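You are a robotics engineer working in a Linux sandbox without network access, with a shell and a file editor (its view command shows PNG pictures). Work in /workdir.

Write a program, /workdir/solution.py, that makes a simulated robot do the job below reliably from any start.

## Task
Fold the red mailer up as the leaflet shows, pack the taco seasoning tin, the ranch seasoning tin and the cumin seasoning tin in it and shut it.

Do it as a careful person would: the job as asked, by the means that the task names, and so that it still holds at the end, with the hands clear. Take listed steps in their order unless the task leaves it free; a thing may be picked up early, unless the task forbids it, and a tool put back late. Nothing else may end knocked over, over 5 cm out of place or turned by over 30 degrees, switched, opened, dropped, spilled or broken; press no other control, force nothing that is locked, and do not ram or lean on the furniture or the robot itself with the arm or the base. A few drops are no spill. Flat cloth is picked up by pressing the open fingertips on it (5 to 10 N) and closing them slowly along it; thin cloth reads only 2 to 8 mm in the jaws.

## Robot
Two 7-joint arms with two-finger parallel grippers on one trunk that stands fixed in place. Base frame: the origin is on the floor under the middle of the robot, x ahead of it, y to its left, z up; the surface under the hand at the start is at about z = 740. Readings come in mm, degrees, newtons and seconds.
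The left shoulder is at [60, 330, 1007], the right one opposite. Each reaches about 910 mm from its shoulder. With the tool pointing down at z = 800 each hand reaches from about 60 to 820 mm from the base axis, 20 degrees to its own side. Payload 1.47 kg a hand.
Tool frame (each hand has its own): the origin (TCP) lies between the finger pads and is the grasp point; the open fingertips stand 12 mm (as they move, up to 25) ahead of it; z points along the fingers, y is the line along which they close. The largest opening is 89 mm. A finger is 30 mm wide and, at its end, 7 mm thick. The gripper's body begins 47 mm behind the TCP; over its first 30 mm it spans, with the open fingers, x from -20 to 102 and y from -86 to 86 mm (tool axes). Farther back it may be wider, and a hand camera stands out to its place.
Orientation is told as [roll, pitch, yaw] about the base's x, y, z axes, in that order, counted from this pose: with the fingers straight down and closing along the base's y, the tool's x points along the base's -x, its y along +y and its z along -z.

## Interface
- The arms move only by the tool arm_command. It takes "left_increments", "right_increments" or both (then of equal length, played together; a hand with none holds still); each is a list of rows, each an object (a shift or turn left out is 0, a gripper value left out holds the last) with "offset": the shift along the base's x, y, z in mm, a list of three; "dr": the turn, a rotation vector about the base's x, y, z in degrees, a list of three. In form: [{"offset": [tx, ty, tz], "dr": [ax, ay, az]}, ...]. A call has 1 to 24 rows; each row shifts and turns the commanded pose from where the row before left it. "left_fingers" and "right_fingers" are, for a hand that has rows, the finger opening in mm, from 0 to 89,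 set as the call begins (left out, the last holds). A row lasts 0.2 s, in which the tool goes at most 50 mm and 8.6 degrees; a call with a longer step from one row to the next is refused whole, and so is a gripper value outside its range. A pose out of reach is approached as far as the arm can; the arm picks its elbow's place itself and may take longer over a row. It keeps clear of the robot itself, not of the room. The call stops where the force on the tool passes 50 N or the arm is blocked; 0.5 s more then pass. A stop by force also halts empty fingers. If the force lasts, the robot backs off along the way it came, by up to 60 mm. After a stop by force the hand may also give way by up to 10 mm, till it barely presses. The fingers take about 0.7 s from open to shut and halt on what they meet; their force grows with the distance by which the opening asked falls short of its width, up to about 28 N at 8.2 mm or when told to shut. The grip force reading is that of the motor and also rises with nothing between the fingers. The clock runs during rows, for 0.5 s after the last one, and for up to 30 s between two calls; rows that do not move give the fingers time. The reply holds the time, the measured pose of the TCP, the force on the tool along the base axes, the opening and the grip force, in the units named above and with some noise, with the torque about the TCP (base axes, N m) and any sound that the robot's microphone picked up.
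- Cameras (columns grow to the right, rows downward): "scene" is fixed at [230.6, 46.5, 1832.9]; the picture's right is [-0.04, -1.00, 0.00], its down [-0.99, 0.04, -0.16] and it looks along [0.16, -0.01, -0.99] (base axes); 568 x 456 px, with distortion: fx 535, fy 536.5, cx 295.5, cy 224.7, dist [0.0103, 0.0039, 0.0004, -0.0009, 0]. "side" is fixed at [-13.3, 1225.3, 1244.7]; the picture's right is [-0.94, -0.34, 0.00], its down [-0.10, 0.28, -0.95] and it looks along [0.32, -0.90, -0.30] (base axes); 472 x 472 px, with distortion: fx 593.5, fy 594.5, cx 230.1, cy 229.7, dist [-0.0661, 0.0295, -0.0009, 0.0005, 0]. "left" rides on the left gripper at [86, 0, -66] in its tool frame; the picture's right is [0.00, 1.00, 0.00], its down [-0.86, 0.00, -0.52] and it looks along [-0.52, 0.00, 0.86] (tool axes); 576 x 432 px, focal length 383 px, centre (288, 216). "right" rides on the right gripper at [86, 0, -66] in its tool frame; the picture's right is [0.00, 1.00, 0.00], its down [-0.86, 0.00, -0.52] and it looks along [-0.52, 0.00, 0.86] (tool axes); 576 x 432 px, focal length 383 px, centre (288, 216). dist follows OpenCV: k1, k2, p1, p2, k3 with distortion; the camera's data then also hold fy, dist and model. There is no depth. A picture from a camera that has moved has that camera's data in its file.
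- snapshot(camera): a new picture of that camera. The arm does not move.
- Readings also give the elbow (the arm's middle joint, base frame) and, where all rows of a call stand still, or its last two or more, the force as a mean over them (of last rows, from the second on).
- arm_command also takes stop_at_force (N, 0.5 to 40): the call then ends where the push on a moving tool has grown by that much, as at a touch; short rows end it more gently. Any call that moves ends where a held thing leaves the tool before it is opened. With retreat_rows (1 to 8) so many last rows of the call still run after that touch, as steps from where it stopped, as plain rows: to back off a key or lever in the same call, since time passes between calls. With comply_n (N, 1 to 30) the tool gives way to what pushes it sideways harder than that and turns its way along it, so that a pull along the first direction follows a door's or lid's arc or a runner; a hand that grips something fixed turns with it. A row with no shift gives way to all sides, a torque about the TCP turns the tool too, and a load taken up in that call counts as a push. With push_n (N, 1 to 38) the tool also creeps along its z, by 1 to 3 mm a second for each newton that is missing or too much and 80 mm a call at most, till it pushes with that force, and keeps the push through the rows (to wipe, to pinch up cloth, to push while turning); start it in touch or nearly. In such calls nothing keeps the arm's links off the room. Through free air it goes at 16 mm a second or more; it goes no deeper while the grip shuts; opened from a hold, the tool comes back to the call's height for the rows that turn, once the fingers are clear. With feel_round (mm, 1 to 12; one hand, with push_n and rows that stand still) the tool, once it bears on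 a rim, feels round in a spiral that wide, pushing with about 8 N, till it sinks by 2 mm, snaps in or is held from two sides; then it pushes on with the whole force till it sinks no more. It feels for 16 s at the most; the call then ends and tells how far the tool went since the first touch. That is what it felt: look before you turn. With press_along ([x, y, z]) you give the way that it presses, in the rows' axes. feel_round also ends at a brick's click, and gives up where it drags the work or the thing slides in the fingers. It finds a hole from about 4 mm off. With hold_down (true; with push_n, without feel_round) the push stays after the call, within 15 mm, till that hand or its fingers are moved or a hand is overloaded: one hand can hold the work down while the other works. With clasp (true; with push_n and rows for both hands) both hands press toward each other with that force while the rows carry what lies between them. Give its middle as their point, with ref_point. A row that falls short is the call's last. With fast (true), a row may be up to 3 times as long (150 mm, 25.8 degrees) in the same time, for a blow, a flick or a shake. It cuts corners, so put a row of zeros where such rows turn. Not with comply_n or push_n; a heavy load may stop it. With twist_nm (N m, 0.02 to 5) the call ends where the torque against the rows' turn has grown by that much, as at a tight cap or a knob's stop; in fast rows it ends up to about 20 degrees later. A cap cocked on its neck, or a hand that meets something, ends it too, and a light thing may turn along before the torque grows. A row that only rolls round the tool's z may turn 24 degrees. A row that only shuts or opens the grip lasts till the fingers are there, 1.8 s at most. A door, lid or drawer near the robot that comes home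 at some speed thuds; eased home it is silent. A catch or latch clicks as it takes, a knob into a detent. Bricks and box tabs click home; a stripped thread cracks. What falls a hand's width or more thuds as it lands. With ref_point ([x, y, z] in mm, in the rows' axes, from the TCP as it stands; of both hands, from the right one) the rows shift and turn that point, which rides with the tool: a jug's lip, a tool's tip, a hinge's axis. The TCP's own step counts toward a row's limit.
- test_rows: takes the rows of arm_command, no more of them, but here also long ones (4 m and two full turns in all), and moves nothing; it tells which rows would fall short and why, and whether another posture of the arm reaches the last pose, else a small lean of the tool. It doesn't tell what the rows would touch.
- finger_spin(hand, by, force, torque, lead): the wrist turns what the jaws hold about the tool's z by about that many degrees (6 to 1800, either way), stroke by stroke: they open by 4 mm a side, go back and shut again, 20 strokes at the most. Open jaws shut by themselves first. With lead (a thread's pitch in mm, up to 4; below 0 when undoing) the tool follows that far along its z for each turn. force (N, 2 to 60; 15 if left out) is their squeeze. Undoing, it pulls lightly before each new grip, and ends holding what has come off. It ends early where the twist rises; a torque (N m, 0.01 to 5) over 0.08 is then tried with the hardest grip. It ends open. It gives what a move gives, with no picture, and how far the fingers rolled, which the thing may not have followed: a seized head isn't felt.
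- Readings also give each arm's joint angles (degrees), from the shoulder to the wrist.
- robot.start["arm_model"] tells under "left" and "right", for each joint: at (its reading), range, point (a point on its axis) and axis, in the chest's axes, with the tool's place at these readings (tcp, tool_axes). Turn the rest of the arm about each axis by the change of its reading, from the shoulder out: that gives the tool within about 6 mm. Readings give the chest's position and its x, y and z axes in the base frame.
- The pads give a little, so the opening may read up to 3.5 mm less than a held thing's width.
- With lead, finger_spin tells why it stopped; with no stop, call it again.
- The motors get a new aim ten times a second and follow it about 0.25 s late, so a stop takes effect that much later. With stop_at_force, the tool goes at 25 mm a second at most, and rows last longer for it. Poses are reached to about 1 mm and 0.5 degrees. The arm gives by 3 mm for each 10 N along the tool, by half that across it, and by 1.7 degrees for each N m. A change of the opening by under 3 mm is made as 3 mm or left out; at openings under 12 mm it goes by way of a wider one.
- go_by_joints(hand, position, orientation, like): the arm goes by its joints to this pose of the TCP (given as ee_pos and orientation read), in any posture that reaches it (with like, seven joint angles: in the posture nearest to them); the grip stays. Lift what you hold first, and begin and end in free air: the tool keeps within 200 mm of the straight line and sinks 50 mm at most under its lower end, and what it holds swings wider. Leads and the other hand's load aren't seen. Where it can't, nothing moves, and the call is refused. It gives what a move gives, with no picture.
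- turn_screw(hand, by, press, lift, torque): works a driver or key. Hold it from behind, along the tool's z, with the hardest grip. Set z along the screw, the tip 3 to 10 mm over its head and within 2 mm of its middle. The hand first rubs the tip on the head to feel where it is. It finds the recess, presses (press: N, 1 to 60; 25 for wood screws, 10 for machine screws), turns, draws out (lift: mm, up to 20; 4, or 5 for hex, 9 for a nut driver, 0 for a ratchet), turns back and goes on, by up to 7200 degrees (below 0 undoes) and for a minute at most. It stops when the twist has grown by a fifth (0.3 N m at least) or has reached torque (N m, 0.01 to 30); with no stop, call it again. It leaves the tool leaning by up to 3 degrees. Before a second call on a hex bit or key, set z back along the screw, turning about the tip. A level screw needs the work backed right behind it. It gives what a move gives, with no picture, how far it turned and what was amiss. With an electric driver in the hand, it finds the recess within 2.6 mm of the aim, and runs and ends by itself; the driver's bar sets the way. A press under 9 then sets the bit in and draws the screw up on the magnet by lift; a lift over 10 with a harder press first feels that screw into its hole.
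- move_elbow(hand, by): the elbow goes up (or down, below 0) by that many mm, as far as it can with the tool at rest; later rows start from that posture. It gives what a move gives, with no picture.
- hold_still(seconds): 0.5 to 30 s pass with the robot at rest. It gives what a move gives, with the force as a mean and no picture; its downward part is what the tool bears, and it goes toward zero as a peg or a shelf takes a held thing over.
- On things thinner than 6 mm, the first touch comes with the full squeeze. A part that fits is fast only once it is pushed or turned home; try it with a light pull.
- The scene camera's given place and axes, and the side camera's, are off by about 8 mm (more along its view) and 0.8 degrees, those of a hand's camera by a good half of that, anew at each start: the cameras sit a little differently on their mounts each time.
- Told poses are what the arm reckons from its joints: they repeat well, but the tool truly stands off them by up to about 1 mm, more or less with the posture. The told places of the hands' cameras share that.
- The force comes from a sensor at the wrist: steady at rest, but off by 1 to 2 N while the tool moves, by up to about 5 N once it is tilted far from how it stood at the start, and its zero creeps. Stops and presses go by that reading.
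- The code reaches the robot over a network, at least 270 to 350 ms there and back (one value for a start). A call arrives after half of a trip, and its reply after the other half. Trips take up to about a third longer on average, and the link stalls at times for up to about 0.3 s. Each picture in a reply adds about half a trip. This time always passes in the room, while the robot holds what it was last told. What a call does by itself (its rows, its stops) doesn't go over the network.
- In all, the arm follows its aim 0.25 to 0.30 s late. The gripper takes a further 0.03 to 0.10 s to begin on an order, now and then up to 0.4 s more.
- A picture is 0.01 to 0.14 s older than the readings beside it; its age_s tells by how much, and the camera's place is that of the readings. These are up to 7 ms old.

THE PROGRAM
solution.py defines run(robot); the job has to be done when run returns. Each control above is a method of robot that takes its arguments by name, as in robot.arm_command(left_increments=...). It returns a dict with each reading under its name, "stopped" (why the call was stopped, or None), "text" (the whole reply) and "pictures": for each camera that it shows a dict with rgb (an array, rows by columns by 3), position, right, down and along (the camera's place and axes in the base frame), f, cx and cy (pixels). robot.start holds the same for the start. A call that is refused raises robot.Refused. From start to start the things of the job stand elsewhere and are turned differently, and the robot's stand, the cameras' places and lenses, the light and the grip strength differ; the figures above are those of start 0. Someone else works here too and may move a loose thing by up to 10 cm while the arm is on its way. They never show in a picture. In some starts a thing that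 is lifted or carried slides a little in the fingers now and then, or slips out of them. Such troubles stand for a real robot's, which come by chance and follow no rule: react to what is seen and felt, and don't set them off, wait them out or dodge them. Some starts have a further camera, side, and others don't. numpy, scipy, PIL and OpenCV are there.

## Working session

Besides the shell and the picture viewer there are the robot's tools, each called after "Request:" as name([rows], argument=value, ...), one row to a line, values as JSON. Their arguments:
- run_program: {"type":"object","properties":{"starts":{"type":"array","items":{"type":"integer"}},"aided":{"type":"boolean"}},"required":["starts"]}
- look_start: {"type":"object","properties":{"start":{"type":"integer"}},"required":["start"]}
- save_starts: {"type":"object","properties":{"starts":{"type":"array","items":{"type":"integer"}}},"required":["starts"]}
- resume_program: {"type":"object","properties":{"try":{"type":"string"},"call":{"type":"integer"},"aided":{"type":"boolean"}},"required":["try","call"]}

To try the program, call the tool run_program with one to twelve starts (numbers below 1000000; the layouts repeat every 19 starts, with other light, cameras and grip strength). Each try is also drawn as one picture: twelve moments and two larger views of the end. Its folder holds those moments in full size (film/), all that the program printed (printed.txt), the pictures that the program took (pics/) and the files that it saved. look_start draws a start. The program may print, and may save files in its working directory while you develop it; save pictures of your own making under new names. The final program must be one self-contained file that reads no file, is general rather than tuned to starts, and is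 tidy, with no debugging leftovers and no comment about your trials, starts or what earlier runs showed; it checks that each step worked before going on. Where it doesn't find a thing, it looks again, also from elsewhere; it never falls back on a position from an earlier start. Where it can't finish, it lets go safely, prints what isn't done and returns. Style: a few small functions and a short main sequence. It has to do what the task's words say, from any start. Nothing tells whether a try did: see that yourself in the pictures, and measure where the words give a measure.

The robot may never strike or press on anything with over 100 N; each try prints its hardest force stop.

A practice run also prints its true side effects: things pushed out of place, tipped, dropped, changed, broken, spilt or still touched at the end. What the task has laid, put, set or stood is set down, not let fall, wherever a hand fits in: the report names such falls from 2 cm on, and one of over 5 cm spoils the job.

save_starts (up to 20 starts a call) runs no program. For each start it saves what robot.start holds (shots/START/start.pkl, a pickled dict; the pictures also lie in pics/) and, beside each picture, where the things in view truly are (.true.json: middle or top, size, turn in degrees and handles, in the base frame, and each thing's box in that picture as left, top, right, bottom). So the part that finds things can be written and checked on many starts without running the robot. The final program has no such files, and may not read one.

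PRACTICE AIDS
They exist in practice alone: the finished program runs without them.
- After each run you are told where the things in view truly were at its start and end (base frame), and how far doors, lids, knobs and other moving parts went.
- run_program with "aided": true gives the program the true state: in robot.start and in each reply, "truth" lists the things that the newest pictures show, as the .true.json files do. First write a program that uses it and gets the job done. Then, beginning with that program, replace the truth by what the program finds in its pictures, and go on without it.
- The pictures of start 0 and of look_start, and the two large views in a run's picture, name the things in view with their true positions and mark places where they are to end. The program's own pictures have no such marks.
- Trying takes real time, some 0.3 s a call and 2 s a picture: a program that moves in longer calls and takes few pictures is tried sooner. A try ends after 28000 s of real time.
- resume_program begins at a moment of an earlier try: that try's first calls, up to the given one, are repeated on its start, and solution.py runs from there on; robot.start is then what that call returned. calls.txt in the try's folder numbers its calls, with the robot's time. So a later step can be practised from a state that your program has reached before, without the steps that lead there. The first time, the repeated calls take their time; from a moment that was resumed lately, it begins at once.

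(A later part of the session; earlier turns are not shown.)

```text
401 774s taken R(25.1,-18.3,75.4)F(-1.3,-0.1,-1.2) L(-56.8,-24.6,100.9)F(1.2,0.8,1.5) F=89 Lfe=90 Li=97 Lw=92 Lo=90 Lt=82 Lid=72 Ri=97 Rw=91 Rt=82 T=102 box(-1,4)/0
402 778s clear R(199.5,-20.5,169.7)F(0.0,0.0,0.0) L(-57.1,-24.8,100.4)F(-0.1,0.4,1.1) B=91 F=89 Lbe=90 Lfe=90 Li=97 Lw=92 Lo=90 Lt=82 Lid=73 Rt=82 T=102 box(-1,4)/0
403 780s down R(199.3,-20.4,169.6)F(-0.1,-0.3,0.0) L(-57.1,-24.6,75.5)F(0.1,0.1,0.4) B=91 F=89 Lbe=90 Lfe=90 Li=97 Lw=92 Lo=90 Lt=82 Lid=86 Rt=82 T=93 box(-1,4)/0
405 784s press L(-57.1,-25.3,66.3)F(-0.5,-1.1,13.6) B=91 F=89 Lbe=90 Lfe=90 Li=97 Lw=92 Lo=90 Lt=82 Lid=91 Rt=82 T=88 box(-1,4)/0
411   look (387.6,-4.6,270.1) by (0.8,4.3,0.3) len (1250,951,1250) lid=86/None tuck=90/None err(1.6,0.6,0.1)
411 795s == shut_lid True R(198.3,-25.7,169.6)F(-0.2,0.0,-0.1) L(-221.5,-23.6,169.9)F(0.0,0.0,0.0) Lbe=90 Lfe=90 Li=97 Lw=92 Lo=90 Lt=82 Rbe=90 Rfe=90 Ri=97 Rw=91 Ro=90 Rt=82 box(-2,-1)/-0
The mailer is folded, packed and shut.
418 805s end L(-334.9,-6.8,259.9)F(-0.2,0.4,0.2) R(325.2,-7.8,259.5)F(0.0,0.0,0.0) Lbe=90 Lfe=90 Li=97 Lw=92 Lo=90 Lt=82 Lid=91 Rbe=90 Ri=97 Rw=91 Ro=90 Rt=82 box(-2,-1)/-0

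start 35: the program ran to its end; ended at 758 s after 388 calls; force stops 0; side effects: none; picture: runs/051_start35/film.png
truly, at the start (base frame, mm): red mailer middle [359.0, -113.0, 741.0], turned -72.0 degrees; taco seasoning tin middle [547.0, 151.0, 757.0], turned 147.0 degrees; red mailer inside top [363.0, -112.0, 743.0], turned -72.0 degrees; ranch seasoning tin middle [658.0, 150.0, 757.0], turned -161.0 degrees; cumin seasoning tin middle [662.0, -400.0, 757.0], turned -85.0 degrees; red mailer right back ear middle [486.0, -206.0, 741.0], turned to 0.0 degrees (shut 90.0, open 0.0); red mailer right inner wall middle [422.0, -308.0, 741.0], turned to 0.0 degrees (shut 90.0, open 0.0); red mailer right wall top middle [411.0, -275.0, 741.0], turned to 0.0 degrees (shut 90.0, open 0.0); red mailer right outer wall middle [401.0, -242.0, 741.0], turned to 0.0 degrees (shut 90.0, open 0.0); red mailer right lid wing middle [571.0, -166.0, 741.0], turned to 0.0 degrees (shut 90.0, open 0.0); red mailer left lid wing middle [500.0, 53.0, 741.0], turned to 0.0 degrees (shut 90.0, open 0.0); red mailer left back ear middle [407.0, 36.0, 741.0], turned to 0.0 degrees (shut 90.0, open 0.0); red mailer right front ear middle [311.0, -263.0, 741.0], turned to -0.0 degrees (shut 90.0, open 0.0); red mailer back wall middle [448.0, -85.0, 741.0], turned to -0.0 degrees (shut 90.0, open 0.0); red mailer left inner wall middle [296.0, 81.0, 741.0], turned to 0.0 degrees (shut 90.0, open 0.0); red mailer left wall top middle [307.0, 48.0, 741.0], turned to 0.0 degrees (shut 90.0, open 0.0)
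truly, at the end (base frame, mm): red mailer middle [400.0, -2.0, 741.0], turned -85.0 degrees; taco seasoning tin middle [425.0, 35.0, 760.0], turned 116.0 degrees; red mailer inside top [404.0, -2.0, 743.0], turned -85.0 degrees; ranch seasoning tin middle [430.0, -38.0, 760.0], turned 173.0 degrees; cumin seasoning tin middle [370.0, -4.0, 760.0], turned -26.0 degrees; red mailer right wall top middle [408.0, -102.0, 805.0], turned to 83.3 degrees (shut 90.0, open 0.0); red mailer left wall top middle [392.0, 98.0, 805.0], turned to 82.0 degrees (shut 90.0, open 0.0); red mailer right outer wall middle [408.0, -105.0, 773.0], turned to 89.6 degrees (shut 90.0, open 0.0); red mailer right front ear middle [374.0, -105.0, 772.0], turned to 89.5 degrees (shut 90.0, open 0.0); red mailer right inner wall middle [408.0, -98.0, 774.0], turned to 96.0 degrees (shut 90.0, open 0.0); red mailer right lid wing middle [408.0, -93.0, 779.0], turned to 91.5 degrees (shut 90.0, open 0.0); red mailer right back ear middle [441.0, -99.0, 771.0], turned to 89.6 degrees (shut 90.0, open 0.0); red mailer left outer wall middle [391.0, 101.0, 773.0], turned to 89.6 degrees (shut 90.0, open 0.0); red mailer left inner wall middle [392.0, 94.0, 774.0], turned to 97.3 degrees (shut 90.0, open 0.0); red mailer left back ear middle [425.0, 100.0, 771.0], turned to 89.6 degrees (shut 90.0, open 0.0); red mailer left lid wing middle [393.0, 88.0, 779.0], turned to 93.2 degrees (shut 90.0, open 0.0)
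truly, parts that move: red mailer right back ear turns from 90 (shut) to 0 (open) degrees: 0 at the start, -6.9 to 160.4 on the way, 89.6 at the end; red mailer right inner wall turns from 90 (shut) to 0 (open) degrees: 0 at the start, 0 to 108.7 on the way, 96 at the end; red mailer right wall top turns from 90 (shut) to 0 (open) degrees: 0 at the start, 0 to 98.2 on the way, 83.3 at the end; red mailer right outer wall turns from 90 (shut) to 0 (open) degrees: 0 at the start, -0.1 to 91.1 on the way, 89.6 at the end; red mailer right lid wing turns from 90 (shut) to 0 (open) degrees: 0 at the start, -1.4 to 169.1 on the way, 91.5 at the end; red mailer left lid wing turns from 90 (shut) to 0 (open) degrees: 0 at the start, 0 to 169.7 on the way, 93.2 at the end; red mailer left back ear turns from 90 (shut) to 0 (open) degrees: 0 at the start, -6.9 to 161.7 on the way, 89.6 at the end; red mailer right front ear turns from 90 (shut) to 0 (open) degrees: -0 at the start, -0 to 168.8 on the way, 89.5 at the end
93.9)F(0.2,-0.9,0.1) B=91 Lbe=90 Lfe=90 Li=97 Lw=170 Lo=90 Lt=82 Lid=-4 Rw=92 Rt=83 T=3 box(0,-4)/-0
353   look (396.1,-1.5,274.3) by (-0.3,-2.5,0.1) len (1176,1138) left wing=85/93.3 BADANGLE err(-0.5,0.2,0.3)
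353 682s == fold_wing True L(-219.8,-17.1,150.0)F(0.0,0.0,0.0) R(19.8,65.8,194.0)F(0.1,-0.6,0.1) B=91 Lbe=90 Lfe=90 Li=97 Lw=93 Lo=90 Lt=82 Lid=-4 Rw=92 Rt=83 T=3
   TEXT 355 left hand out of reach, approached as far as the arm can: row 1
357 693s press L(-96.0,-24.9,67.8)F(0.3,-1.7,16.2) B=91 F=90 Lbe=90 Lfe=90 Li=97 Lw=93 Lo=90 Lt=82 Lid=-4 Rw=92 T=3
358 697s tuck R(19.3,139.5,156.9)F(0.5,0.7,7.2) L(-96.4,-24.3,68.0)F(1.0,0.9,13.5) B=86 F=90 Lbe=90 Lfe=90 Li=97 Lw=93 Lo=90 Lt=82 Lid=-40 Rw=92 T=103
363   look (396.2,-1.5,273.7) by (0.3,-0.6,-0.5) len (1059,1058) lid=-18/-17.7 tuck=52/53.0 err(-0.5,0.2,-0.3)
363 701s == fold_tuck True R(19.7,64.8,238.2)F(0.0,0.0,0.0) L(-96.1,-25.2,67.8)F(-0.5,-0.1,14.5) B=90 F=90 Lbe=90 Lfe=90 Li=97 Lw=93 Lo=90 Lt=82 Lid=-18 Rw=92 T=53
367 717s lid R(24.4,-9.2,105.3)F(-1.3,-1.0,3.4) L(-96.3,-25.1,67.8)F(-0.3,0.2,13.9) F=90 Lbe=90 Lfe=90 Li=97 Lw=93 Lo=90 Lt=82 Lid=43 Rw=92 Rt=83 T=109
368 719s lid R(24.5,-18.2,78.3)F(-1.0,0.2,3.8) L(-96.3,-25.1,67.8)F(-0.6,0.0,14.3) F=90 Lbe=90 Lfe=90 Li=97 Lw=96 Lo=90 Lt=82 Lid=64 Rw=92 Rt=83 T=110
   TEXT 370 stopped in row 7 (right hand): the held thing left the tool; the commanded pose is now the measured one
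371 725s taken R(25.5,-18.0,75.3)F(-0.7,-0.3,-0.5) L(-56.7,-25.2,100.8)F(-0.0,-0.2,1.8) F=90 Lfe=90 Li=97 Lw=93 Lo=90 Lt=82 Lid=72 Ri=96 Rw=92 Rt=83 T=102 box(1,4)/1
372 729s clear R(200.4,-19.7,169.9)F(0.0,0.0,0.0) L(-56.9,-25.2,101.0)F(-0.1,-0.2,0.4) B=91 F=90 Lbe=90 Lfe=90 Li=97 Lw=93 Lo=90 Lt=82 Lid=72 Rt=83 T=102 box(1,4)/1
373 731s down R(200.1,-19.8,169.9)F(-0.0,-0.1,0.1) L(-56.9,-25.5,75.3)F(0.3,-1.0,0.9) B=91 F=89 Lbe=90 Lfe=90 Li=97 Lw=93 Lo=90 Lt=82 Lid=85 Rt=83 T=94 box(1,4)/1
375 735s press L(-57.4,-25.9,64.6)F(-0.3,-1.0,12.5) B=91 F=89 Lbe=90 Lfe=90 Li=97 Lw=93 Lo=90 Lt=82 Lid=91 Rt=83 T=88 box(1,4)/1
381   look (400.3,-1.9,274.9) by (0.8,4.0,1.2) len (913,685,73) lid=87/None tuck=90/None err(-0.1,0.3,-0.1)
381 746s == shut_lid True R(198.8,-27.8,169.9)F(-0.1,0.1,0.0) L(-221.2,-19.4,170.3)F(0.0,0.0,0.0) Lfe=90 Li=97 Lw=93 Lo=90 Lt=82 Rbe=90 Rfe=90 Ri=96 Rw=92 Ro=90 Rt=83
The mailer is folded, packed and shut.
388 756s end L(-332.4,8.4,259.9)F(-0.2,0.0,0.1) R(325.1,-48.7,259.7)F(0.0,0.0,0.0) Lbe=90 Li=97 Lw=93 Lo=90 Lt=82 Rbe=90 Rfe=90 Ri=96 Rw=92 Ro=90 Rt=83

start 36: the program ran to its end; ended at 903 s after 463 calls; force stops 0; side effects: none; picture: runs/051_start36/film.png
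truly, at the start (base frame, mm): red mailer middle [462.0, 13.0, 741.0], turned 151.0 degrees; taco seasoning tin middle [493.0, 207.0, 757.0], turned -95.0 degrees; red mailer inside top [460.0, 10.0, 743.0], turned 151.0 degrees; ranch seasoning tin middle [469.0, 316.0, 757.0], turned 76.0 degrees; cumin seasoning tin middle [585.0, -276.0, 757.0], turned -170.0 degrees; red mailer lid middle [374.0, -149.0, 741.0], turned to -0.0 degrees (shut 90.0, open 0.0); red mailer left lid wing middle [475.0, -205.0, 741.0], turned to 0.0 degrees (shut 90.0, open 0.0); red mailer back wall middle [417.0, -68.0, 741.0], turned to -0.0 degrees (shut 90.0, open 0.0); red mailer left back ear middle [530.0, -128.0, 741.0], turned to 0.0 degrees (shut 90.0, open 0.0); red mailer right front ear middle [394.0, 155.0, 741.0], turned to -0.0 degrees (shut 90.0, open 0.0); red mailer tuck flap middle [332.0, -226.0, 741.0], turned to -0.0 degrees (shut 90.0, open 0.0); red mailer left outer wall middle [581.0, -51.0, 741.0], turned to 0.0 degrees (shut 90.0, open 0.0); red mailer right lid wing middle [272.0, -94.0, 741.0], turned to 0.0 degrees (shut 90.0, open 0.0); red mailer front wall middle [506.0, 95.0, 741.0], turned to 0.0 degrees (shut 90.0, open 0.0); red mailer right outer wall middle [343.0, 78.0, 741.0], turned to 0.0 degrees (shut 90.0, open 0.0); red mailer left wall top middle [611.0, -68.0, 741.0], turned to 0.0 degrees (shut 90.0, open 0.0)
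truly, at the end (base frame, mm): red mailer middle [354.0, -6.0, 741.0], turned -87.0 degrees; taco seasoning tin middle [381.0, 32.0, 760.0], turned -122.0 degrees; red mailer inside top [358.0, -6.0, 743.0], turned -87.0 degrees; ranch seasoning tin middle [386.0, -42.0, 760.0], turned 36.0 degrees; cumin seasoning tin middle [325.0, -9.0, 760.0], turned -122.0 degrees; red mailer right wall top middle [359.0, -106.0, 805.0], turned to 82.7 degrees (shut 90.0, open 0.0); red mailer left wall top middle [350.0, 94.0, 805.0], turned to 83.0 degrees (shut 90.0, open 0.0); red mailer right outer wall middle [359.0, -110.0, 773.0], turned to 89.6 degrees (shut 90.0, open 0.0); red mailer right inner wall middle [358.0, -102.0, 774.0], turned to 96.6 degrees (shut 90.0, open 0.0); red mailer right back ear middle [392.0, -105.0, 771.0], turned to 89.6 degrees (shut 90.0, open 0.0); red mailer right lid wing middle [359.0, -97.0, 779.0], turned to 91.7 degrees (shut 90.0, open 0.0); red mailer right front ear middle [324.0, -108.0, 772.0], turned to 89.5 degrees (shut 90.0, open 0.0); red mailer left outer wall middle [349.0, 97.0, 773.0], turned to 89.6 degrees (shut 90.0, open 0.0); red mailer left back ear middle [383.0, 95.0, 771.0], turned to 89.6 degrees (shut 90.0, open 0.0); red mailer left inner wall middle [350.0, 90.0, 774.0], turned to 96.3 degrees (shut 90.0, open 0.0); red mailer left lid wing middle [351.0, 85.0, 779.0], turned to 92.2 degrees (shut 90.0, open 0.0)
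truly, parts that move: red mailer lid turns from 90 (shut) to 0 (open) degrees: -0 at the start, -40.4 to 91.4 on the way, 91.4 at the end; red mailer left lid wing turns from 90 (shut) to 0 (open) degrees: 0 at the start, 0 to 170.3 on the way, 92.2 at the end; red mailer back wall turns from 90 (shut) to 0 (open) degrees: -0 at the start, -0 to 138.5 on the way, 90.8 at the end; red mailer left back ear turns from 90 (shut) to 0 (open) degrees: 0 at the start, -6.1 to 161.6 on the way, 89.6 at the end; red mailer right front ear turns from 90 (shut) to 0 (open) degrees: -0 at the start, -0 to 169.4 on the way, 89.5 at the end; red mailer tuck flap turns from 90 (shut) to 0 (open) degrees: -0 at the start, -0 to 109.8 on the way, 88.2 at the end; red mailer left outer wall turns from 90 (shut) to 0 (open) degrees: 0 at the start, -0.1 to 91 on the way, 89.6 at the end; red mailer right lid wing turns from 90 (shut) to 0 (open) degrees: 0 at the start, -1.4 to 169.4 on the way, 91.7 at the end
.8)F(-1.1,-1.1,0.6) B=91 Lbe=90 Lfe=90 Li=97 Lw=170 Lo=90 Lt=82 Lid=-5 Rw=92 Rt=82 T=4 box(-1,-5)/0
428   look (350.2,-5.9,272.1) by (-0.2,-2.6,0.1) len (1299,1261) left wing=83/92.3 BADANGLE err(0.9,0.1,0.1)
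428 825s == fold_wing True L(-220.3,-17.0,149.6)F(0.0,0.0,0.0) R(19.7,66.4,193.8)F(0.1,0.3,0.5) B=91 Lbe=90 Lfe=90 Li=97 Lw=92 Lo=90 Lt=82 Lid=-4 Rw=92 Rt=82 T=3
431 835s press L(-95.5,-25.1,68.2)F(0.2,-2.5,16.7) B=91 F=90 Lbe=90 Lfe=90 Li=97 Lw=92 Lo=90 Lt=82 Lid=-4 Rw=92 T=3
432 838s tuck R(18.5,139.2,156.7)F(-1.8,1.4,5.3) L(-95.7,-24.6,68.2)F(0.3,-1.3,15.5) B=87 F=90 Lbe=90 Lfe=90 Li=96 Lw=92 Lo=90 Lt=83 Lid=-40 Rw=92 T=104
437   look (350.4,-6.4,272.0) by (0.6,-0.6,-0.1) len (1078,1077) lid=-19/-18.3 tuck=53/53.4 err(1.4,0.4,-0.0)
437 842s == fold_tuck True R(19.4,64.9,238.0)F(0.0,0.0,0.0) L(-96.1,-24.7,68.2)F(0.1,0.1,14.6) B=90 F=90 Lbe=90 Lfe=90 Li=96 Lw=92 Lo=90 Lt=83 Lid=-18 Rw=92 T=53
441 859s lid R(24.3,-7.6,105.7)F(0.1,0.8,4.5) L(-96.2,-24.7,68.2)F(0.0,0.2,14.3) F=90 Lbe=90 Lfe=90 Li=96 Lw=94 Lo=90 Lt=83 Lid=43 Rw=92 Rt=83 T=110
442 862s lid R(24.3,-17.2,79.0)F(-0.1,0.1,4.4) L(-96.2,-24.8,68.1)F(-0.3,0.2,14.2) F=90 Lbe=90 Lfe=90 Li=96 Lw=99 Lo=90 Lt=83 Lid=64 Rw=92 Rt=83 T=110
   TEXT 444 stopped in row 7 (right hand): the held thing left the tool; the commanded pose is now the measured one
445 868s taken R(25.2,-18.2,75.1)F(0.0,0.1,-2.1) L(-56.7,-24.8,100.9)F(-0.2,-0.4,2.2) F=90 Lfe=90 Li=96 Lw=92 Lo=90 Lt=83 Lid=72 Ri=97 Rw=92 Rt=83 T=102 box(-0,4)/1
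446 872s clear R(200.3,-20.6,170.0)F(0.0,0.0,0.0) L(-56.8,-24.6,100.3)F(-0.8,-0.2,0.9) B=91 F=90 Lbe=90 Lfe=90 Li=96 Lw=92 Lo=90 Lt=83 Lid=72 Rt=83 T=102 box(-0,4)/1
447 874s down R(200.0,-20.6,170.1)F(0.3,-0.4,-0.2) L(-56.5,-25.3,75.5)F(-0.0,-0.7,1.4) B=91 F=89 Lbe=90 Lfe=90 Li=96 Lw=92 Lo=90 Lt=83 Lid=85 Rt=83 T=94 box(-0,4)/1
449 878s press L(-57.7,-25.6,64.9)F(-0.8,-1.5,13.8) B=91 F=89 Lbe=90 Lfe=90 Li=96 Lw=92 Lo=90 Lt=83 Lid=91 Rt=83 T=88 box(-0,4)/1
   TEXT 453 left hand out of reach, approached as far as the arm can: row 1
456   look (354.5,-6.6,272.6) by (0.5,4.2,0.7) len (1141,891,1141) lid=89/None tuck=89/None err(0.7,0.4,-0.4)
456 891s == shut_lid True R(199.2,-27.2,170.1)F(-0.0,-0.1,-0.5) L(-220.8,-21.8,170.0)F(0.0,0.0,0.0) Lfe=90 Li=96 Lw=92 Lo=90 Lt=83 Rbe=90 Rfe=90 Ri=97 Rw=92 Ro=90 Rt=83
The mailer is folded, packed and shut.
463 902s end L(-335.1,41.5,259.5)F(0.1,0.1,-0.1) R(324.4,10.3,259.4)F(0.0,0.0,0.0) Lbe=90 Li=96 Lw=92 Lo=90 Lt=83 Rbe=90 Rfe=90 Ri=97 Rw=92 Ro=90 Rt=83

start 25: the program ran to its end; ended at 880 s after 448 calls; force stops 1, the hardest at 50 N; side effects: none; picture: runs/051_start25/film.png
truly, at the start (base frame, mm): red mailer middle [526.0, 24.0, 741.0], turned -160.0 degrees; taco seasoning tin middle [690.0, 234.0, 757.0], turned -166.0 degrees; red mailer inside top [528.0, 20.0, 743.0], turned -160.0 degrees; ranch seasoning tin middle [460.0, 229.0, 757.0], turned 87.0 degrees; cumin seasoning tin middle [751.0, -235.0, 757.0], turned -95.0 degrees; red mailer front wall middle [495.0, 111.0, 741.0], turned to 0.0 degrees (shut 90.0, open 0.0); red mailer left front ear middle [615.0, 153.0, 741.0], turned to -0.0 degrees (shut 90.0, open 0.0); red mailer right front ear middle [375.0, 66.0, 741.0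], turned to -0.0 degrees (shut 90.0, open 0.0); red mailer right back ear middle [438.0, -106.0, 741.0], turned to 0.0 degrees (shut 90.0, open 0.0); red mailer right wall top middle [367.0, -34.0, 741.0], turned to 0.0 degrees (shut 90.0, open 0.0); red mailer right inner wall middle [335.0, -46.0, 741.0], turned to 0.0 degrees (shut 90.0, open 0.0); red mailer right outer wall middle [400.0, -22.0, 741.0], turned to -0.0 degrees (shut 90.0, open 0.0); red mailer right lid wing middle [481.0, -190.0, 741.0], turned to 0.0 degrees (shut 90.0, open 0.0); red mailer left outer wall middle [653.0, 70.0, 741.0], turned to 0.0 degrees (shut 90.0, open 0.0); red mailer back wall middle [558.0, -64.0, 741.0], turned to -0.0 degrees (shut 90.0, open 0.0); red mailer left wall top middle [686.0, 82.0, 741.0], turned to 0.0 degrees (shut 90.0, open 0.0)
truly, at the end (base frame, mm): red mailer middle [449.0, -7.0, 741.0], turned -86.0 degrees; taco seasoning tin middle [473.0, 31.0, 760.0], turned 156.0 degrees; red mailer inside top [453.0, -7.0, 743.0], turned -86.0 degrees; ranch seasoning tin middle [476.0, -42.0, 760.0], turned 59.0 degrees; cumin seasoning tin middle [426.0, -10.0, 760.0], turned -51.0 degrees; red mailer right wall top middle [456.0, -107.0, 805.0], turned to 82.5 degrees (shut 90.0, open 0.0); red mailer left wall top middle [442.0, 93.0, 805.0], turned to 83.7 degrees (shut 90.0, open 0.0); red mailer right front ear middle [421.0, -109.0, 772.0], turned to 89.5 degrees (shut 90.0, open 0.0); red mailer right outer wall middle [456.0, -110.0, 773.0], turned to 89.6 degrees (shut 90.0, open 0.0); red mailer right inner wall middle [455.0, -103.0, 774.0], turned to 96.8 degrees (shut 90.0, open 0.0); red mailer right lid wing middle [456.0, -98.0, 779.0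], turned to 92.4 degrees (shut 90.0, open 0.0); red mailer right back ear middle [489.0, -105.0, 771.0], turned to 89.6 degrees (shut 90.0, open 0.0); red mailer left outer wall middle [442.0, 96.0, 773.0], turned to 89.6 degrees (shut 90.0, open 0.0); red mailer left front ear middle [408.0, 91.0, 772.0], turned to 89.5 degrees (shut 90.0, open 0.0); red mailer left inner wall middle [442.0, 89.0, 774.0], turned to 95.6 degrees (shut 90.0, open 0.0); red mailer left lid wing middle [443.0, 84.0, 779.0], turned to 91.2 degrees (shut 90.0, open 0.0)
truly, parts that move: red mailer front wall turns from 90 (shut) to 0 (open) degrees: 0 at the start, -0.2 to 110.2 on the way, 89.3 at the end; red mailer left front ear turns from 90 (shut) to 0 (open) degrees: -0 at the start, -0 to 159.7 on the way, 89.5 at the end; red mailer right front ear turns from 90 (shut) to 0 (open) degrees: -0 at the start, -0 to 171.9 on the way, 89.5 at the end; red mailer right back ear turns from 90 (shut) to 0 (open) degrees: 0 at the start, -7.3 to 160.5 on the way, 89.6 at the end; red mailer right wall top turns from 90 (shut) to 0 (open) degrees: 0 at the start, 0 to 98.2 on the way, 82.5 at the end; red mailer right inner wall turns from 90 (shut) to 0 (open) degrees: 0 at the start, 0 to 109.3 on the way, 96.8 at the end; red mailer right outer wall turns from 90 (shut) to 0 (open) degrees: -0 at the start, -0.5 to 91 on the way, 89.6 at the end; red mailer right lid wing turns from 90 (shut) to 0 (open) degrees: 0 at the start, -1.4 to 169.4 on the way, 92.4 at the end
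t=82 T=2
410 800s wing pinched 12.7 L(-62.0,58.1,140.2)F(0.7,-1.5,-0.1) R(18.6,62.1,194.9)F(0.2,1.6,2.7) B=91 Lbe=90 Lfe=90 Li=98 Lw=168 Lo=90 Lt=82 Lid=-4 Rw=92 Rt=82 T=3 box(-1,-3)/-0
414   look (447.6,-6.9,274.1) by (0.0,-1.6,0.1) len (1433,1191) left wing=94/91.2 err(0.9,0.6,0.1)
414 804s == fold_wing True L(-221.3,-16.7,150.0)F(0.0,0.0,0.0) R(18.6,63.9,194.9)F(0.5,0.2,3.5) B=91 Lbe=90 Lfe=90 Li=98 Lw=91 Lo=90 Lt=82 Lid=-3 Rw=92 Rt=82 T=2
417 814s press L(-95.0,-25.5,68.3)F(0.3,-0.0,14.3) B=91 F=90 Lbe=90 Lfe=90 Li=97 Lw=91 Lo=90 Lt=82 Lid=-3 Rw=92 T=2
418 818s tuck R(18.3,138.9,155.2)F(-1.1,-0.0,4.6) L(-95.1,-25.4,68.3)F(0.2,0.2,14.3) B=87 F=90 Lbe=90 Lfe=90 Li=96 Lw=91 Lo=90 Lt=83 Lid=-42 Rw=92 T=105
423   look (446.1,-6.9,273.6) by (-0.1,-1.6,-0.5) len (976,975) lid=-19/-18.8 tuck=53/54.1 err(0.8,-0.9,-0.4)
423 822s == fold_tuck True R(20.0,66.8,237.5)F(0.0,0.0,0.0) L(-94.7,-24.7,68.2)F(0.1,0.2,14.3) B=90 F=90 Lbe=90 Lfe=90 Li=96 Lw=91 Lo=90 Lt=83 Lid=-19 Rw=92 T=54
427 838s lid R(24.6,-8.7,106.3)F(-0.2,0.1,4.1) L(-94.8,-24.7,68.2)F(-0.1,-0.1,13.8) F=90 Lbe=90 Lfe=90 Li=96 Lw=95 Lo=90 Lt=84 Lid=43 Rw=92 Rt=82 T=107
428 840s lid R(24.2,-18.4,78.9)F(0.2,-0.1,4.4) L(-94.9,-24.7,68.2)F(-0.3,0.1,13.8) F=90 Lbe=90 Lfe=90 Li=96 Lw=101 Lo=90 Lt=84 Lid=64 Rw=92 Rt=82 T=107
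   TEXT 430 stopped in row 8 (right hand): the held thing left the tool; the commanded pose is now the measured one
431 846s taken R(25.1,-18.7,75.8)F(-0.7,0.0,-1.5) L(-56.7,-24.6,100.4)F(-0.4,0.3,0.8) F=89 Lfe=90 Li=96 Lw=91 Lo=90 Lt=84 Lid=72 Ri=97 Rw=92 Rt=82 T=102 box(1,3)/0
432 850s clear R(200.5,-20.6,169.5)F(0.0,0.0,0.0) L(-56.6,-24.4,100.5)F(-0.5,0.3,0.6) B=91 F=89 Lbe=90 Lfe=90 Li=96 Lw=91 Lo=90 Lt=84 Lid=72 Rt=82 T=102 box(1,3)/0
433 852s down R(200.3,-20.5,169.6)F(0.1,-0.2,-0.2) L(-56.5,-25.8,75.7)F(0.2,-0.0,1.3) B=91 F=89 Lbe=90 Lfe=90 Li=96 Lw=91 Lo=90 Lt=84 Lid=85 Rt=82 T=94 box(1,3)/0
435 856s press L(-57.3,-25.3,65.0)F(-0.8,-2.0,13.3) B=91 F=89 Lbe=90 Lfe=90 Li=96 Lw=91 Lo=90 Lt=84 Lid=92 Rt=82 T=88 box(1,3)/0
441   look (448.6,-7.8,273.7) by (1.3,2.4,0.1) len (1311,894,1312) lid=86/None tuck=90/None err(0.8,-0.4,-0.3)
441 867s == shut_lid True R(199.0,-23.3,169.6)F(0.1,-0.0,0.0) L(-221.5,-22.2,170.2)F(0.0,0.0,0.0) Lfe=90 Li=96 Lw=91 Lo=90 Lt=84 Rbe=90 Rfe=90 Ri=97 Rw=92 Ro=90 Rt=82
The mailer is folded, packed and shut.
448 878s end L(-341.6,-46.3,259.6)F(-0.2,-0.3,0.2) R(317.9,-89.7,260.3)F(0.0,0.0,0.0) Lfe=90 Li=96 Lw=91 Lo=90 Lt=84 Rbe=90 Rfe=90 Ri=97 Rw=92 Ro=90 Rt=82
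```

```bash
cd /workdir; for s in 33 34 19 37 20 21 24 26 32 35 36 25; do echo "--- $s $(grep -h ' front R' runs/051_start$s/printed.txt | cut -c1-120) $(grep -h 'base=.*front=' runs/051_start$s/printed.txt | grep -o 'front=[^ ]*')"; grep -nE "passed its limit|leant|False|blocked|BADPOSE|keeps its" runs/051_start$s/printed.txt | grep -v ":[a-z_ ]*: stopped" | cut -c1-130; done
```

```text
--- 33 87 169s front R(67.8,-46.6,42.0)F(-1.2,-3.2,1.8) L(17.3,12.5,6.4)F(1.2,2.6,11.6) B=26 F=115 box(3,3)/2 front=59/59.5
42:121   look (443.7,-5.3,275.7) by (-0.3,2.3,1.7) len (1144) err(0.7,4.6,0.7) BADPOSE
72:175   look (446.6,-7.7,271.0) by (1.0,-0.1,-0.6) len (1226) err(-0.3,2.6,-0.0) BADPOSE
77:184   look (446.6,-8.1,271.6) by (0.4,0.2,0.7) len (1063) front=85/88.9 back=85/None err(1.1,2.5,0.6) BADPOSE
88:203   look (449.1,-9.9,271.1) by (-0.2,-0.6,0.4) len (1342,1342) left flap=19/19.4 err(1.0,3.1,0.1) BADPOSE
101:   TEXT 215 stopped in row 7 (left hand): the force on the tool passed its limit at 54 N (the readings are from after the stop
108:   TEXT 220 stopped in row 5 (left hand): the force on the tool passed its limit at 60 N (the readings are from after the stop
114:   TEXT 224 stopped in row 6 (left hand): the force on the tool passed its limit at 58 N (the readings are from after the stop
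120:   TEXT 228 stopped in row 6 (left hand): the force on the tool passed its limit at 59 N (the readings are from after the stop
126:   TEXT 232 stopped in row 6 (left hand): the force on the tool passed its limit at 56 N (the readings are from after the stop
158:273   look (457.6,-12.9,270.9) by (3.4,0.3,0.1) len (701,701) right flap=20/19.4 err(2.9,0.6,-0.1) BADPOSE
189:335   look (460.8,-13.0,271.3) by (0.1,0.7,-0.2) len (829,350) err(0.1,2.8,0.3) BADPOSE
197:361   look (462.7,-13.0,271.9) by (-0.0,2.8,0.2) len (1460,1349) right wing=91/90.3 err(-0.9,2.7,-0.1) BADPOSE
--- 34 88 174s front R(67.8,-47.7,42.4)F(-1.5,-3.8,1.7) L(16.8,13.4,6.1)F(2.0,2.8,10.9) B=26 F=109 box(4,7)/4 front=57/56.2
--- 19 92 175s front R(68.0,-46.5,42.3)F(-1.4,-3.4,1.2) L(17.8,12.7,6.6)F(2.0,2.7,12.2) B=26 F=116 box(2,4)/2 front=61/60.2
44:124   look (353.7,-4.2,269.9) by (-0.2,2.7,0.7) len (944) err(1.2,2.8,0.9) BADPOSE
--- 37 91 183s front R(68.9,-45.4,42.6)F(-0.8,-3.1,1.4) L(18.0,12.9,6.7)F(1.0,2.6,13.6) B=26 F=117 box(1,3)/1 front=61/60.4
42:122   look (353.0,-0.4,272.0) by (-0.4,3.7,0.8) len (1037) err(1.5,3.0,1.0) BADPOSE
--- 20 85 171s front R(68.4,-46.9,43.2)F(-2.0,-5.2,1.7) L(16.9,11.8,5.7)F(1.2,3.5,10.4) B=26 F=106 box(6,9)/6 front=56/54.3
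--- 21 107 199s front R(67.7,-46.7,42.3)F(-2.0,-4.2,1.0) L(17.0,12.3,6.2)F(2.6,3.2,9.8) B=26 F=112 box(2,5)/4 front=59/57.5
--- 24 82 166s front R(69.2,-44.9,42.8)F(-0.6,-2.8,0.7) L(17.9,13.2,6.8)F(1.8,3.3,10.0) B=27 F=116 box(2,4)/3 front=59/59.8
36:109   look (445.7,-6.1,272.9) by (2.1,-1.2,-0.2) len (762,621) back=81/79.5 err(3.2,0.5,-0.1) BADPOSE
40:116   look (450.8,-5.3,273.5) by (-1.1,5.0,0.6) len (883) err(1.5,3.7,0.5) BADPOSE
151:304   look (452.2,-3.7,274.6) by (-0.6,1.3,0.1) len (1097,1098) err(0.9,3.1,0.6) BADPOSE
171:362   look (446.0,-4.4,274.4) by (0.6,1.2,-0.5) len (867,866) lid=-17/-17.4 tuck=51/53.1 err(1.7,2.8,-0.6) BADPOSE
--- 26 127 218s front R(68.7,-46.7,42.5)F(-1.6,-4.1,-0.2) L(17.6,12.8,6.8)F(2.6,3.1,10.5) B=26 F=115 box(2,4)/2 front=59/59.2
--- 32 108 198s front R(69.0,-45.9,42.2)F(-1.0,-3.4,0.4) L(18.5,13.4,7.5)F(1.1,2.2,12.5) B=26 F=118 box(1,2)/3 rsw91/1290 front=60/60.8
45:135   look (393.7,-2.7,270.1) by (0.6,-0.9,-0.3) len (1172,928) back=83/80.1 err(2.7,0.7,0.1) BADPOSE
49:142   look (395.0,-2.9,270.5) by (-0.4,2.9,0.4) len (1069) err(1.9,3.0,0.5) BADPOSE
--- 35 80 151s front R(68.5,-47.3,43.0)F(-2.5,-4.7,1.0) L(18.4,13.1,6.1)F(2.3,4.0,10.4) B=26 F=109 box(3,6)/3 front=57/56.3
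--- 36 154 268s front R(68.7,-46.2,43.0)F(-1.9,-3.8,2.5) L(17.6,12.9,6.1)F(1.1,2.7,10.4) B=26 F=112 Lbe=1 box(4,5)/4 rsw116/128 front=59/57.9
--- 25 129 233s front R(68.1,-46.5,42.6)F(-2.1,-4.2,2.2) L(18.3,13.5,6.3)F(2.4,3.2,9.3) B=26 F=110 box(2,6)/5 front=56/56.8
66:   TEXT 180 stopped in row 2 (left hand): the force on the tool passed its limit at 50 N (the readings are from after the stop)
71:189 370s == pull_ears_down False L(-337.2,-52.8,260.0)F(0.2,-0.6,0.3) R(69.6,-61.4,25.6)F(-0.1,0.7,0.4) B=74 F=91 Lbe=65 Lfe=88
```

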